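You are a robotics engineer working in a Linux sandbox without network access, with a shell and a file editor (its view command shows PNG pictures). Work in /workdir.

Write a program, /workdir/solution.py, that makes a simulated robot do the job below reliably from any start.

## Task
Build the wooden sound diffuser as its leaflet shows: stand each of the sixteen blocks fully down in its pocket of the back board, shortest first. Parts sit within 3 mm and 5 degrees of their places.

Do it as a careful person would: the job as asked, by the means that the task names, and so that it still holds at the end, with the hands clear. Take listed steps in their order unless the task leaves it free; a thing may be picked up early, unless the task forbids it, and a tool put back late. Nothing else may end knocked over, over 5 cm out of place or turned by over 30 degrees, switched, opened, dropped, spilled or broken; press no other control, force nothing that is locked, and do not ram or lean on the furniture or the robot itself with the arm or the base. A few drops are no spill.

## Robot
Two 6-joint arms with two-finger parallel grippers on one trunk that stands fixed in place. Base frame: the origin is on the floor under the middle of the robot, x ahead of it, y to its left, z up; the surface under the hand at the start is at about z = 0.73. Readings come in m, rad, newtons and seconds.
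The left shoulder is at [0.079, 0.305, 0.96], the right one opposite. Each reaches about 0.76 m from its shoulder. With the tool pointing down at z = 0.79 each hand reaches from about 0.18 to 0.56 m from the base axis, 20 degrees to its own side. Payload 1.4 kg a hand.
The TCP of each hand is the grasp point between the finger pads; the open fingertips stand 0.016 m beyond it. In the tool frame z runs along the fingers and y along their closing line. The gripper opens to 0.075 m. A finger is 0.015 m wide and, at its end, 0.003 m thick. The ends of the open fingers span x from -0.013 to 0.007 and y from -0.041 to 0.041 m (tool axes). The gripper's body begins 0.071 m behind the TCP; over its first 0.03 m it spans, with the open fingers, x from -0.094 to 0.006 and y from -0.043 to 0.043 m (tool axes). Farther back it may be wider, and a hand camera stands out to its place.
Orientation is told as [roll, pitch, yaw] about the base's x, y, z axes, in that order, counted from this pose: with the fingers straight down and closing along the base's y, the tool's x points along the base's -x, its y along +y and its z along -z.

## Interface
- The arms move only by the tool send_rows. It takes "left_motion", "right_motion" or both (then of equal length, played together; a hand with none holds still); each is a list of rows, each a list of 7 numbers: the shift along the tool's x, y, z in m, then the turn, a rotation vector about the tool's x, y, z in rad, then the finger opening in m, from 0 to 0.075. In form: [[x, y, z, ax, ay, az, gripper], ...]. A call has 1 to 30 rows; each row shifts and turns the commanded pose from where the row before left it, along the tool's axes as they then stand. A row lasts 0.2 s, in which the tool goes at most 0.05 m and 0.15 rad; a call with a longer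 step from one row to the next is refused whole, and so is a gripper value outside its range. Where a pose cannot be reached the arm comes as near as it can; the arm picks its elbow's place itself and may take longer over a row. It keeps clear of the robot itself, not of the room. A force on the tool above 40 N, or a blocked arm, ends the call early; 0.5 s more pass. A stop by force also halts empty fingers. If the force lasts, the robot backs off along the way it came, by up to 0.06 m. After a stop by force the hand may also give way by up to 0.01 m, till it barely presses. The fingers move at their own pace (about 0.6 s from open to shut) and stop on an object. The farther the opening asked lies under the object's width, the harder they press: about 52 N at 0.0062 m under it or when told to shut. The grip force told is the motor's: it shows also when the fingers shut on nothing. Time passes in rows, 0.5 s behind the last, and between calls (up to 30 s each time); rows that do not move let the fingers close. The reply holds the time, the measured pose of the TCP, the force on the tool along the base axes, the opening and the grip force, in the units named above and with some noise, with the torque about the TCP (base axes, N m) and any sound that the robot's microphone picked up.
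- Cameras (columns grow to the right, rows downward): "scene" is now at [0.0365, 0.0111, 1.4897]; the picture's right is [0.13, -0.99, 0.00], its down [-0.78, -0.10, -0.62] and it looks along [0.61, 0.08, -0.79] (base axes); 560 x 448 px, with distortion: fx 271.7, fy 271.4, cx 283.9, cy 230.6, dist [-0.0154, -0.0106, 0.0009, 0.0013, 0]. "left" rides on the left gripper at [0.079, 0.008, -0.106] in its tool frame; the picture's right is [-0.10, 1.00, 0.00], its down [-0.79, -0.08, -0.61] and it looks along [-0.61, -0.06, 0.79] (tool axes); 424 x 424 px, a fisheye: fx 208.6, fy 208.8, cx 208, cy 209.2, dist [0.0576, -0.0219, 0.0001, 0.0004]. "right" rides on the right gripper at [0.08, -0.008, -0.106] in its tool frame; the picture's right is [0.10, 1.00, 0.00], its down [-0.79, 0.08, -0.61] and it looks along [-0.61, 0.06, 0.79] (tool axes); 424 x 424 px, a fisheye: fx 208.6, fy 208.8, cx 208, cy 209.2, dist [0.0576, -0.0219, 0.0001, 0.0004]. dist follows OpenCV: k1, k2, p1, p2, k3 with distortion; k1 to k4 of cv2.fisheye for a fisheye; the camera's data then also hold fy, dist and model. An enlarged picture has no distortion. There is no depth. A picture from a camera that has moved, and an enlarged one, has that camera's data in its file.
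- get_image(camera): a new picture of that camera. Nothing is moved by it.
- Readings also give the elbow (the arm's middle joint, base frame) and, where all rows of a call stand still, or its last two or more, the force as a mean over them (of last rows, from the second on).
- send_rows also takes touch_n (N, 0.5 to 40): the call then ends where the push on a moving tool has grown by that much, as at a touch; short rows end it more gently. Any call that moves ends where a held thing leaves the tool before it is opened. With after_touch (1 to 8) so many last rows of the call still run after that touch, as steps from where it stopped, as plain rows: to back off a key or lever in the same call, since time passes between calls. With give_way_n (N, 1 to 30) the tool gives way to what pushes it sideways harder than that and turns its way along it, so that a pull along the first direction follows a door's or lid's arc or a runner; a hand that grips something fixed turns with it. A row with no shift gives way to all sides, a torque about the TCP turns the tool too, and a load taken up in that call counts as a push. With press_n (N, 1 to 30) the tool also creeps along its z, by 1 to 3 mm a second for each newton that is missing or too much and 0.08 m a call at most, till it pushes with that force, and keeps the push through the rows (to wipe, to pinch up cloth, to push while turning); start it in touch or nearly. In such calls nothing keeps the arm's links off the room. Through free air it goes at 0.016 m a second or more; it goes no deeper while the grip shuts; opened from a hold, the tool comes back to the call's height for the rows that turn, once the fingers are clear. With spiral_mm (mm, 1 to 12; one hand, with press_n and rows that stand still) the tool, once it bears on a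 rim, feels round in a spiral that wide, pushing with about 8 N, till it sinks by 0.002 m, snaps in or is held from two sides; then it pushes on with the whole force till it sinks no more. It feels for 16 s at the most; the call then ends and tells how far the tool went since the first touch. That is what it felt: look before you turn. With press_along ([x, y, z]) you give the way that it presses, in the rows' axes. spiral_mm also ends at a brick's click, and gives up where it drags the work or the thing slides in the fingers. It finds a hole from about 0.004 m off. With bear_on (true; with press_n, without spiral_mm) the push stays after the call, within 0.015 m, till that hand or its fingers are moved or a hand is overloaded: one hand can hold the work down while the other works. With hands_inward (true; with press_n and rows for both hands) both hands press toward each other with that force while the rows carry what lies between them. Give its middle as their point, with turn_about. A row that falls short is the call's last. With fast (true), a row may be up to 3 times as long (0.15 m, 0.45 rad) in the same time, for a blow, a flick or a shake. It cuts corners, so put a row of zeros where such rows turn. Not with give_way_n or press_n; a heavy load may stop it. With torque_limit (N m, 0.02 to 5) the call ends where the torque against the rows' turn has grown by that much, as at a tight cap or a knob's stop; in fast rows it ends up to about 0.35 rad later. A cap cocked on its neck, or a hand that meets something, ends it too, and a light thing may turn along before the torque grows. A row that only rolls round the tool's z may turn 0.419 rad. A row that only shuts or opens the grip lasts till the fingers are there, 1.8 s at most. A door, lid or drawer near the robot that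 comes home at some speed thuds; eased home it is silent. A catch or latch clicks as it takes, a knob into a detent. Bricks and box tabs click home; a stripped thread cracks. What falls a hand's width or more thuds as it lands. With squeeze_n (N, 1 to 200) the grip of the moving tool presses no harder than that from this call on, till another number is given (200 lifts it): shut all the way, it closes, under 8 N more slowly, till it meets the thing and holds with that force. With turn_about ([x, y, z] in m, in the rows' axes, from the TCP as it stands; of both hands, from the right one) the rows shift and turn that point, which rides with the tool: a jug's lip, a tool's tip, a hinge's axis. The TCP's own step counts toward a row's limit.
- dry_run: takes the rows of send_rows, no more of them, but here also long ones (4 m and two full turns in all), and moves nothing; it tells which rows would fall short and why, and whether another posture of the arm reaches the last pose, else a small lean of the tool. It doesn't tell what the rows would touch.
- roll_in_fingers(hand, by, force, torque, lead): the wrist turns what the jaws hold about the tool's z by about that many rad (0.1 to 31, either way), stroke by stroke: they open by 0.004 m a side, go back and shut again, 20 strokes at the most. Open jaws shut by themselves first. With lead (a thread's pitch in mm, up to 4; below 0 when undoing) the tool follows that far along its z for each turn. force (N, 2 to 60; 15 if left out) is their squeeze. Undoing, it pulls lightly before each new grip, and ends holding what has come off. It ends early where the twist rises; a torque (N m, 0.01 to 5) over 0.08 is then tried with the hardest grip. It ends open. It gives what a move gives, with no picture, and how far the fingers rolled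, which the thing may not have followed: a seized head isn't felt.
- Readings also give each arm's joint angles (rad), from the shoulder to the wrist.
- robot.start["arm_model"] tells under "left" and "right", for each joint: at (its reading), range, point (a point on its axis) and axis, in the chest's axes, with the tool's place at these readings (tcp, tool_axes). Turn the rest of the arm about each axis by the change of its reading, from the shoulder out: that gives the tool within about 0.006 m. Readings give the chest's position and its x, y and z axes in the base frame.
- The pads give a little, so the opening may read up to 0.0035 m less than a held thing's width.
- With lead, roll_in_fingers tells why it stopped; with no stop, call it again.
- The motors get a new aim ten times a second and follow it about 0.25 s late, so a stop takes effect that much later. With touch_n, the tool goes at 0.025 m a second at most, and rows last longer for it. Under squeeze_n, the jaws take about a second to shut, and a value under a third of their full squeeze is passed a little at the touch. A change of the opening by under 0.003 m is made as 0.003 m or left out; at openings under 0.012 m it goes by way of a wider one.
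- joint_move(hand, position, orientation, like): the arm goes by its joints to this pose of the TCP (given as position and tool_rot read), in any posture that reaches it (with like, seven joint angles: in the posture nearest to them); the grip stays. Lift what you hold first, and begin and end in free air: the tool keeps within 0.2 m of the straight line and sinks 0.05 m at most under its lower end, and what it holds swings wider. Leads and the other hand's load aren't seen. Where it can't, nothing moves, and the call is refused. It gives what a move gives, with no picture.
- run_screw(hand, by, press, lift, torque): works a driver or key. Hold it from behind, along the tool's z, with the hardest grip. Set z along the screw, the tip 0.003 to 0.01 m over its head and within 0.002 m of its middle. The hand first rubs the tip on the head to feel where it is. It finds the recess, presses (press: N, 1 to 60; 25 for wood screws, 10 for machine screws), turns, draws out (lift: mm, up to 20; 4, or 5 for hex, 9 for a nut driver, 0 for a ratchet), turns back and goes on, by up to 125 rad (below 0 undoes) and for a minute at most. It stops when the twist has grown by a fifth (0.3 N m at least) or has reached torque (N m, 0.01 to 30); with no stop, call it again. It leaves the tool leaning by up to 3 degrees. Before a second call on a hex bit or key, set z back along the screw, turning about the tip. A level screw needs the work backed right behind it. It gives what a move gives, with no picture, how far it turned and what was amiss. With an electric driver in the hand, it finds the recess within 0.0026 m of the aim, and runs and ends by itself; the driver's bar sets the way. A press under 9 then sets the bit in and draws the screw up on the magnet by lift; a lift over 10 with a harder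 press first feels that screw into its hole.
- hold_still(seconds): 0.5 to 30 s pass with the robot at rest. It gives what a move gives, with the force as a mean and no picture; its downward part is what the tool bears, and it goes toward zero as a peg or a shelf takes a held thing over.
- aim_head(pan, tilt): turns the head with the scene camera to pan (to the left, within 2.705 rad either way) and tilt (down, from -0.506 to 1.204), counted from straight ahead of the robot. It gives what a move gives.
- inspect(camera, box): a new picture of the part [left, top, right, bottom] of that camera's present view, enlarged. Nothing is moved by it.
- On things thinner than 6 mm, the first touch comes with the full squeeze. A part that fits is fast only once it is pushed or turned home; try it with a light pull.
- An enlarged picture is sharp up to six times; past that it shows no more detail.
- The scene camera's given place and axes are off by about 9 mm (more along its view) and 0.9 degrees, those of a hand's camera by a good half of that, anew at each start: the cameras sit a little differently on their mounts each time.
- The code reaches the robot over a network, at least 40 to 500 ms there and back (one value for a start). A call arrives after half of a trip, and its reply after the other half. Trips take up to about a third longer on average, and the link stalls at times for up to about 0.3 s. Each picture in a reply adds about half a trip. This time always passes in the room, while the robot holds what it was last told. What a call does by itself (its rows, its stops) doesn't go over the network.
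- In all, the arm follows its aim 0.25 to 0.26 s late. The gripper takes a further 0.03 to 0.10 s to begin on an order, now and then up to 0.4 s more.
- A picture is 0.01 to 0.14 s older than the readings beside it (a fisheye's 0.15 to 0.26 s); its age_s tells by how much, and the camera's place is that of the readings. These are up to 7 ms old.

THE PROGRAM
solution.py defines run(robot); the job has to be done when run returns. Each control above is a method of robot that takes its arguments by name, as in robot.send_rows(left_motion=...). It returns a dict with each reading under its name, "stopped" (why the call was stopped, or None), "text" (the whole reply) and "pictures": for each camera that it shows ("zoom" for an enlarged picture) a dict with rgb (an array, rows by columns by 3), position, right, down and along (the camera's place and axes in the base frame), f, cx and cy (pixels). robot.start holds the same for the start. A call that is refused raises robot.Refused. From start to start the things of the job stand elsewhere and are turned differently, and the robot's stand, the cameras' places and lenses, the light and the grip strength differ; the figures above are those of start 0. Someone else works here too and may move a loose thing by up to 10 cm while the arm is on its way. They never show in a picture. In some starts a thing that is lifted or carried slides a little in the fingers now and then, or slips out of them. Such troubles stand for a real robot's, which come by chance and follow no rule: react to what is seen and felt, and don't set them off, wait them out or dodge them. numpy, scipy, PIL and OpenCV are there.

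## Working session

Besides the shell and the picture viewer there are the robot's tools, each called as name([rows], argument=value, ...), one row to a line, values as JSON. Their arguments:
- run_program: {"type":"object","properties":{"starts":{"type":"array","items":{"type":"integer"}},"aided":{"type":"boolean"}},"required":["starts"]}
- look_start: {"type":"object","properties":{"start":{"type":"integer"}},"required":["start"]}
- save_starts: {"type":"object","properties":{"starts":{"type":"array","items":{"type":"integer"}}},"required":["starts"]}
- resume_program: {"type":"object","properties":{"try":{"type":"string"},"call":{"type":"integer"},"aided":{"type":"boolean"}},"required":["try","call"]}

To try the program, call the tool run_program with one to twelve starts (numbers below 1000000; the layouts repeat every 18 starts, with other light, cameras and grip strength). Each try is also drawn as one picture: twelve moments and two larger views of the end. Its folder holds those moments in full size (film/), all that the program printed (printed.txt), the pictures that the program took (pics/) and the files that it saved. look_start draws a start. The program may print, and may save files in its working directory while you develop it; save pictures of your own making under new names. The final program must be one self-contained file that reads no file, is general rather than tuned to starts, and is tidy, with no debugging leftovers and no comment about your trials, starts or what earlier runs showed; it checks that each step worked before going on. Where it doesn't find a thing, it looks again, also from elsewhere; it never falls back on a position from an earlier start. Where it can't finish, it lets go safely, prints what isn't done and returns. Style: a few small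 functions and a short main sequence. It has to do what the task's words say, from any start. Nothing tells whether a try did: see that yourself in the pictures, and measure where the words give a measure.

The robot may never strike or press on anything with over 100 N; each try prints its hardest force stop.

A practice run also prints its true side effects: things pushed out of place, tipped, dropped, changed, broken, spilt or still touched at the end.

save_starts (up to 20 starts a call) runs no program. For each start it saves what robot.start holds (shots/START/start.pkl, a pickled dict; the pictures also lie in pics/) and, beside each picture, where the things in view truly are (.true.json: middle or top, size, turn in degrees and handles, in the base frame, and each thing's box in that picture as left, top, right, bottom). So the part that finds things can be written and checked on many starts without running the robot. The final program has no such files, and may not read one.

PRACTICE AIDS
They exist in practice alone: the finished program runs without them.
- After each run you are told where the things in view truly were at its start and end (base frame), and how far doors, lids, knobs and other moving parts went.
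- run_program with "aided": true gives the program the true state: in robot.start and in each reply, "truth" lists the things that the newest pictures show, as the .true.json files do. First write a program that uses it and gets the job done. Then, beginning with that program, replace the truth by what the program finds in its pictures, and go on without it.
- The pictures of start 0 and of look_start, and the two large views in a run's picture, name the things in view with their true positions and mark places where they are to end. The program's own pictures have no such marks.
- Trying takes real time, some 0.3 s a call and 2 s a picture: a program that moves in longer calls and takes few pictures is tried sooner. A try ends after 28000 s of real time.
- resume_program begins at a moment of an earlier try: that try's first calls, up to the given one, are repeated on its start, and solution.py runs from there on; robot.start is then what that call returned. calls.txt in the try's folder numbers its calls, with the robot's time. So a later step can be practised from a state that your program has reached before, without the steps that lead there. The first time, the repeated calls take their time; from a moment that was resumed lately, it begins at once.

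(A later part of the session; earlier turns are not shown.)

```bash
cd /workdir && cat dev/z_ex5.py; echo -----; cat dev/dbg.py; echo -----; cat dev/h.py; echo -----; cat dev/c1.py; echo ----; cat dev/c4.py; echo ----; cat dev/build.py; cat dev/lg; cat dev/m.py
```

```text
def run(robot):
    arms = [Arm(robot, name) for name in ("left", "right")]
    for arm in arms:
        arm.follow(arm.reach(arm.home)[None], 0.15)
    world = discover(robot, 0.0, 1.0)
    for arm in arms:
        calibrate(arm, world)
    fails = 0
    while len(world.seated) < 16 and fails < 5:
        world.update(scene(robot, world, *WIDE_LOOK))
        if len(world.blocks()) < 16:
            for l in CLOSE_LOOKS: world.update(scene(robot, world, *l))
        k = min(world.pattern[p] for p in range(16) if p not in world.seated)
        bl = [b for b in world.loose if b.kind == k]; pk = [p for p in range(16) if world.pattern[p] == k and p not in world.seated]
        if not bl: break
        m = min((m for b in bl for m in moves(arms, b, [world.seat(p, k).pose for p in pk], world.terrain(b), pk)), key=lambda m: m.cost)
        if m.arm is None: break
        dbg("MOVE", NAMES[k], m.arm.name, m.pocket, "%.1f" % m.cost, m.block.pose[:2, 3], "lean %.0f" % np.degrees(np.arcsin(-(m.goal @ m.grasp)[2, 0])))
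        try:
            pick(m.arm, world, m.block, m.grasp)
            insert(m.arm, world, m.goal)
            let_go(m.arm, 0.005)
            check_seat(m.arm, world, m.pocket, k)
        except Mishap as e:
            dbg("MISHAP", e); fails += 1
            if m.arm.held: break
            m.arm.grip(0.07)
        park(arms, world)
    print("seated", len(world.seated))
-----
import pickle, time
np.set_printoptions(precision=2, suppress=True, linewidth=220)
VERBOSE = False
_LOG, _N, _T, _LAST = open("dbg.txt", "w"), [0], [0.0], {}


def dbg(*a):
    print("%.0f p%d" % (_T[0], _N[0]), *a, file=_LOG, flush=True)


def deg(t):
    return np.r_[t[:3] * 1e3, np.degrees(t[3:])]


def keep(camera, reply):
    _N[0] += 1
    _LAST.update(reply=reply, truth=reply.get("truth"))


def show(v, world, arm=None, extra=()):
    im = np.ascontiguousarray((255 * (v.rgb / 255.) ** 0.7).astype(np.uint8))
    items = [(world.landmarks(v, arm.boxes() if arm else [])[0], (0, 255, 0))] + [(e, (255, 0, 255)) for e in extra]
    for P, col in items:
        for a, b in v.pixels(P):
            cv2.line(im, tuple(int(x) for x in a * 16), tuple(int(x) for x in b * 16), col, 1, cv2.LINE_AA, 4)
    cv2.imwrite("v%03d.jpg" % _N[0], im[..., ::-1])


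def state(tag, world, arms, **more):
    pickle.dump(dict(world={k: v for k, v in vars(world).items()}, arms=[{k: v for k, v in vars(a).items() if k != "robot"} for a in arms], **more), open("st_%s.pkl" % tag, "wb"))


_RNG = np.random.default_rng()


def spill(arm, rows):
    if getattr(arm, "drop", False) and len(rows) > 5 and arm.held:
        arm.drop, arm.opening = False, 0.047
        for row in rows[int(_RNG.uniform(0.15, 1.0) * (len(rows) - 1)):]:
            row[6] = 0.047
        return True

-----
import sys,glob,pickle,time,numpy as np,cv2
np.set_printoptions(precision=3,suppress=True,linewidth=200)
exec(''.join(open(f).read() for f in sorted(glob.glob('/workdir/src/[a-y]_*.py'))))
def load(s): return pickle.load(open(glob.glob(f'/workdir/runs/00[89]_start{s}/log.pkl')[0],'rb'))
def truth(s):
    import json
    T=json.load(open(f'/workdir/shots/{s}/pics/000_scene.true.json'))['things']+[t for l in load(s) for t in (l[3] or [])]
    out={}
    for t in T: out[tuple(t['centre'])]=(NAMES.index(t['name'].split()[0]),frame(t['centre'],(0,0,np.radians(t['yaw']))))
    return list(out.values())
def draw(v,items,sc=2):
    im=np.ascontiguousarray(cv2.resize((255*(v.rgb/255.)**0.7).astype(np.uint8),None,fx=sc,fy=sc,interpolation=cv2.INTER_CUBIC))
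    for P,col in items:
        for a,b in (v.pixels(P)+0.5)*sc-0.5: cv2.line(im,tuple(int(x) for x in a*16),tuple(int(x) for x in b*16),col,1,cv2.LINE_AA,4)
    return im[...,::-1]
def sheet(name,ims,cols):
    ims=list(ims); ims+=[ims[0]*0]*(-len(ims)%cols)
    cv2.imwrite(f'/workdir/dev/{name}.png',np.vstack([np.hstack(ims[i:i+cols]) for i in range(0,len(ims),cols)]))
def deg(t): return np.r_[t[:3]*1e3,np.degrees(t[3:])]
def dbg(*a): pass
_T=[0]; _LAST={}
def show(*a): pass
class Fake:
    def __init__(s,n): s.start=pickle.load(open(f'/workdir/shots/{n}/start.pkl','rb'))
def true_world(s):
    TC=pickle.load(open('/workdir/dev/truecam.pkl','rb')); g,leaf=pickle.load(open('/workdir/dev/grounds.pkl','rb'))[s]
    B=TC[s][1].copy(); B[2,3]=RIM; W=World(B,Box(*leaf)); W.ground=np.maximum(W.ground,g).astype(np.float32); W.loose=[make_block(k,M) for k,M in truth(s)]; W.pattern=['POTD'.index(c) for c in 'DOTPPTDOTPODODPT']
    W.field=hull([b.pose[:2,3] for b in W.loose]+[(.24,B[1,3]+d) for d in (-.17,.17)])
    return W,[Arm(Fake(s),n) for n in ('left','right')]
def lean_of(P): return np.degrees(np.arcsin(np.clip(-P[2,0],-1,1)))
def pics(run):
    import json
    out=[None]
    for f in sorted(glob.glob(f'/workdir/runs/{run}/pics/*zoom.json'),key=lambda f:int(f.split('/')[-1].split('_')[0])):
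        d=json.load(open(f)); d['rgb']=cv2.imread(f[:-4]+'png')[...,::-1]; out.append(d)
    return out
def mount_of(p,name,s=0):
    A=Arm(Fake(s),name); v=View(p); v.pose=A.mount.copy(); sp=np.arange(-.02,.021,.002); L=pieces(FINGER_LINES+(0,.0375,0),4)
    pose,score=v.locate(np.r_[L,L*(1,-1,1)],frame(grid(sp,sp,sp)),np.repeat((.006,.001),3),.003)
    return inv(pose)@A.mount
-----
from h import *
def play(W,arms,limit=30):
    out=[]; rel=0
    while W.loose and len(out)<limit:
        m=next_move(arms,W,rel<2)
        if m is None: out.append('STUCK'); break
        T=W.terrain(m.block); r=room(np.array([m.block.pose@m.grasp,m.goal@m.grasp]),T)*1e3
        tag='%s%s%d:%d/%d'%('POTD'[m.block.kind],m.arm.name[0],round(lean_of(m.goal@m.grasp)),*r)
        W.forget(m.block)
        if m.pocket is None: rel+=1; W.loose.append(m.block._replace(pose=m.goal)); out.append('[%s %.2f,%.2f>%.2f,%.2f%s c%.0f]'%(tag,*m.block.pose[:2,3],*m.goal[:2,3],'' if abs(m.goal[2,2])>.9 else ' lying',m.cost))
        else: rel=0; W.seated[m.pocket]=W.seat(m.pocket); out.append(tag+('!%.0f'%m.cost if m.cost>4 else ''))
    return out
if __name__=='__main__':
  for s in map(int,sys.argv[1:]):
    W,arms=true_world(s); t0=time.time()
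    print(s,' '.join(play(W,arms)),'%.0fs'%(time.time()-t0),flush=True)
----
from h import *
ims=[]
for s in (1,4,7,8,9,11,16):
    W,arms=true_world(s)
    while W.loose:
        m=next_move(arms,W,True)
        if m is None or m.cost>15: break
        W.forget(m.block)
        if m.pocket is None: W.loose.append(m.block._replace(pose=m.goal))
        else: W.seated[m.pocket]=W.seat(m.pocket)
    k=min(b.kind for b in W.loose); due=[b for b in W.loose if b.kind==k]
    im=np.clip((W.relief()-TABLE)/.14*255,0,255).astype(np.uint8); im=cv2.applyColorMap(im,cv2.COLORMAP_TURBO); im[W.field==0]//=2
    for b in due:
        H,c=grasps(b); flat=np.array([np.full(MAP_SHAPE,TABLE)]*6); g=np.array([cv2.dilate(W.ground,disc(m/CELL+.5)) for m in MARGINS])
        print(s,NAMES[k],b.pose[:2,3],round(np.degrees(twist(b.pose)[5])),'board',W.board[:2,3],'vacant',W.vacant(k),'pick',[[round((c+effort(a,b.pose@H,T)).min(),1) for T in (W.terrain(b),g,flat)] for a in arms], 'leaflet',W.leaflet.pose[:3,3])
        r,cc=cell_of(b.pose[:3,3]); cv2.circle(im,(int(cc),int(r)),4,(255,255,255),-1)
    im=np.ascontiguousarray(im[::-1,::-1][60:,80:]); cv2.putText(im,str(s),(5,18),0,.6,(255,255,255),2); ims.append(im)
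sheet('z',ims,4)
----
import sys,glob
final='final' in sys.argv
extra=[a for a in sys.argv[1:] if a.endswith('.py')]
files=sorted(glob.glob('/workdir/src/[a-y]_*.py'))+(extra or sorted(glob.glob('/workdir/src/z_*.py')))
text=''.join(open(f).read() for f in files)
if final: text=''.join(l for l in text.splitlines(True) if not l.rstrip().endswith('#DBG'))
else: text=text.replace('NAMES = (',open('/workdir/dev/dbg.py').read()+'\nNAMES = (',1)
compile(text,'solution.py','exec'); open('/workdir/solution.py','w').write(text); print(len(text.splitlines()),'lines')
#!/bin/bash
# lg RUN [grep -v pattern]
grep -v "${2:-XXXX}" /workdir/runs/$1/dbg.txt | sed 's/  */ /g; s/\[ /[/g; s/ \]/]/g' | cut -c1-230
import sys,cv2,numpy as np
d=sys.argv[1]; cols=int(sys.argv[2]); sc=float(sys.argv[3])
ims=[]
for n in sys.argv[4:]:
    im=cv2.imread(f'/workdir/runs/{d}/'+(f'v{int(n):03d}.jpg' if n.isdigit() else n)); im=cv2.resize(im,(int(424*sc),int(424*sc)),interpolation=cv2.INTER_CUBIC if sc>1 else cv2.INTER_AREA); cv2.putText(im,n,(5,18),0,.6,(255,255,0),2); ims.append(im)
ims+=[ims[0]*0]*(-len(ims)%cols)
cv2.imwrite('/workdir/dev/z.png',np.vstack([np.hstack(ims[i:i+cols]) for i in range(0,len(ims),cols)]))
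```

View /workdir/start0/pics/000_scene.png

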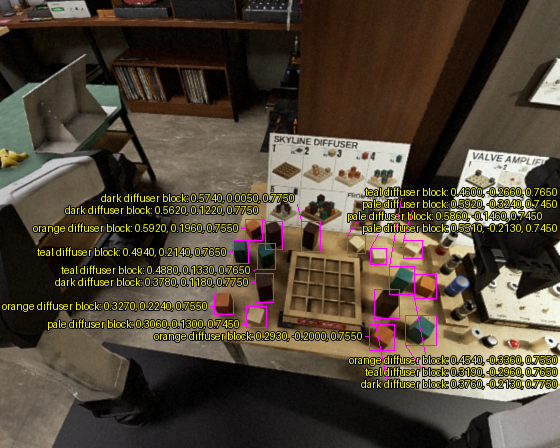

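```bash
cd /workdir/dev && python c4.py && cat z_ex8.py && cat z_ex6.py
```

```text
1 pale [ 0.568 -0.334] 166 board [ 0.422 -0.047] vacant [4] pick [[np.float64(inf), np.float64(inf), np.float64(inf)], [np.float64(16.5), np.float64(2.7), np.float64(0.5)]] leaflet [ 0.717 -0.041  0.864]
4 orange [ 0.182 -0.228] -156 board [ 0.322 -0.047] vacant [10] pick [[np.float64(inf), np.float64(inf), np.float64(inf)], [np.float64(inf), np.float64(inf), np.float64(inf)]] leaflet [ 0.616 -0.048  0.863]
7 pale [ 0.659 -0.317] 123 board [ 0.422 -0.047] vacant [14] pick [[np.float64(inf), np.float64(inf), np.float64(inf)], [np.float64(17.1), np.float64(17.1), np.float64(1.2)]] leaflet [ 0.716 -0.048  0.863]
8 pale [0.585 0.03 ] -11 board [ 0.422 -0.047] vacant [14] pick [[np.float64(16.9), np.float64(0.9), np.float64(0.9)], [np.float64(inf), np.float64(2.0), np.float64(1.8)]] leaflet [ 0.716 -0.048  0.863]
9 pale [ 0.638 -0.107] 40 board [ 0.472 -0.047] vacant [9] pick [[np.float64(inf), np.float64(inf), np.float64(inf)], [np.float64(inf), np.float64(1.3), np.float64(1.1)]] leaflet [ 0.76  -0.075  0.864]
11 pale [0.649 0.191] 162 board [ 0.422 -0.048] vacant [9] pick [[np.float64(inf), np.float64(1.3), np.float64(1.0)], [np.float64(inf), np.float64(inf), np.float64(inf)]] leaflet [ 0.713 -0.072  0.862]
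16 pale [ 0.638 -0.133] -63 board [ 0.472 -0.047] vacant [3] pick [[np.float64(inf), np.float64(inf), np.float64(inf)], [np.float64(inf), np.float64(1.0), np.float64(1.0)]] leaflet [ 0.765 -0.048  0.864]


def run(robot):
    arm = Arm(robot, "right")
    arm.follow(arm.reach(pointing((0.32, -0.23, 0.93), 20, 0))[None], 0.15)
    def probe(poses):
        rows, start = [], arm.forward(arm.aims)
        for p in poses:
            rows.append([*map(float, twist(inv(start) @ p)), 0.05]); start = p
        return robot.dry_run(right_motion=rows)["text"]
    first = True
    for head in (24, -66, 114, 0, 90, -90, 45):
        for lean in (-35, -20, -10, 0, 15, 35):
            xs = np.arange(0.24, 0.139, -0.005)
            poses = [pointing((0.26, -0.228, 0.77), head, lean)] + [pointing((x, -0.228, 0.77), head, lean) for x in xs]
            ok = [round(float(s), 2) for s in spare(arm.inverse(np.array(poses)))[[1, 13, 21]]]
            try: text = probe(poses)
            except robot.Refused as e: text = str(e)
            dbg(head, lean, ok, text.replace("\n", " | "))
    for k, p in enumerate((pointing((0.36, -0.2, 0.9), 115, 10), pointing((0.33, -0.2, 0.86), 110, 25))):
        arm.follow(arm.reach(p)[None], 0.15)
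        r = robot.get_image(camera="right")["pictures"]["right"]; cv2.imwrite(f"back{k}.png", r["rgb"][..., ::-1])
        v = arm.picture((0.16, -0.05, 0.82), 110); cv2.imwrite(f"backz{k}.png", v.rgb[..., ::-1]); np.save(f"eye{k}.npy", v.pose)
    arm.follow(arm.reach(pointing((0.32, -0.23, 0.98), 20, 0))[None], 0.15)


def raw(v):
    return dict(pose=v.pose.copy(), n=_N[0])


def run(robot):
    arms = [Arm(robot, name) for name in ("left", "right")]
    for arm in arms:
        arm.follow(arm.reach(arm.home)[None], 0.15)
    world = discover(robot, 0.0, 1.0)
    for arm in arms:
        calibrate(arm, world)
    fails, samples, gone, clean = 0, [], set(), world.ground.copy()
    while fails < 4:
        before = scene(robot, world, *WIDE_LOOK); rb = raw(before); world.update(before); old = list(_LAST["truth"])
        free = [p for p in range(16) if p not in world.seated and p not in gone]
        m = None
        for k in range(4):
            bl = [b for b in world.loose if b.kind == k]; pk = [p for p in free if world.pattern[p] == k]
            if bl and pk:
                m = min((m for b in bl for m in moves(arms, b, [world.seat(p, k).pose for p in pk], world.terrain(b), pk)), key=lambda m: m.cost)
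                if m.cost < 4: break
                m = None
        if m is None: break
        dbg("MOVE", NAMES[k], m.arm.name, m.pocket, "%.1f" % m.cost, m.block.pose[:2, 3])
        try:
            pick(m.arm, world, m.block, m.grasp)
            m.arm.drop = _RNG.random() < 0.4
            insert(m.arm, world, m.goal)
            let_go(m.arm, 0.005)
            check_seat(m.arm, world, m.pocket, k)
            park(arms, world)
        except Mishap as e:
            dbg("MISHAP", e); fails += "test" not in str(e)
            m.arm.held = None; m.arm.drop = False
            m.arm.grip(0.07)
            m.arm.slide(raised(m.arm.pose, max(0.9 - m.arm.pose[2, 3], 0.01)), 0.05)
            park(arms, world)
            S = dict(before=rb, loose=[tuple(b) for b in world.loose], seated={p: tuple(b) for p, b in world.seated.items()}, board=world.board, leaflet=tuple(world.leaflet), scene=[], strays=[], pattern=world.pattern)
            for l in (WIDE_LOOK, *CLOSE_LOOKS):
                S["scene"].append(raw(scene(robot, world, *l)))
                if l is WIDE_LOOK: new = list(_LAST["truth"])
            S["truth"] = new
            strays = [t for t in new if "block" in t["name"] and min(norm(np.array(t["centre"]) - o["centre"]) for o in old) > 0.004]
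            for t in strays:
                c = np.array(t["centre"]); dbg("STRAY", t)
                if t["tilt"] > 3 or t["foot_top_z"][0] > 0.735:
                    stamp(world.ground, Box(frame(c), np.array((0.04, 0.04, t["foot_top_z"][1] - c[2]))))
            for t in strays:
                c = np.array(t["centre"]); arm = arms[int(c[1] < world.board[1, 3])]
                z = raw(scene(robot, world, c - world.board[:3, 3], 48)); hand = None
                try:
                    away = c[:2] - arm.root[:2]
                    travel(arm, world, pointing((c[0], c[1], 0.87), np.degrees(np.arctan2(away[1], away[0])), 15 if norm(away) > 0.25 else 0))
                    hand = dict(raw(look(arm, world, c, 120)), tool=arm.pose, gap=arm.gap)
                except Mishap as e:
                    dbg("MISHAP", e)
                park(arms, world)
                S["strays"].append((t, z, hand))
            samples.append(S); pickle.dump(samples, open("samples.pkl", "wb"))
    print("seated", len(world.seated), "samples", len(samples))
```

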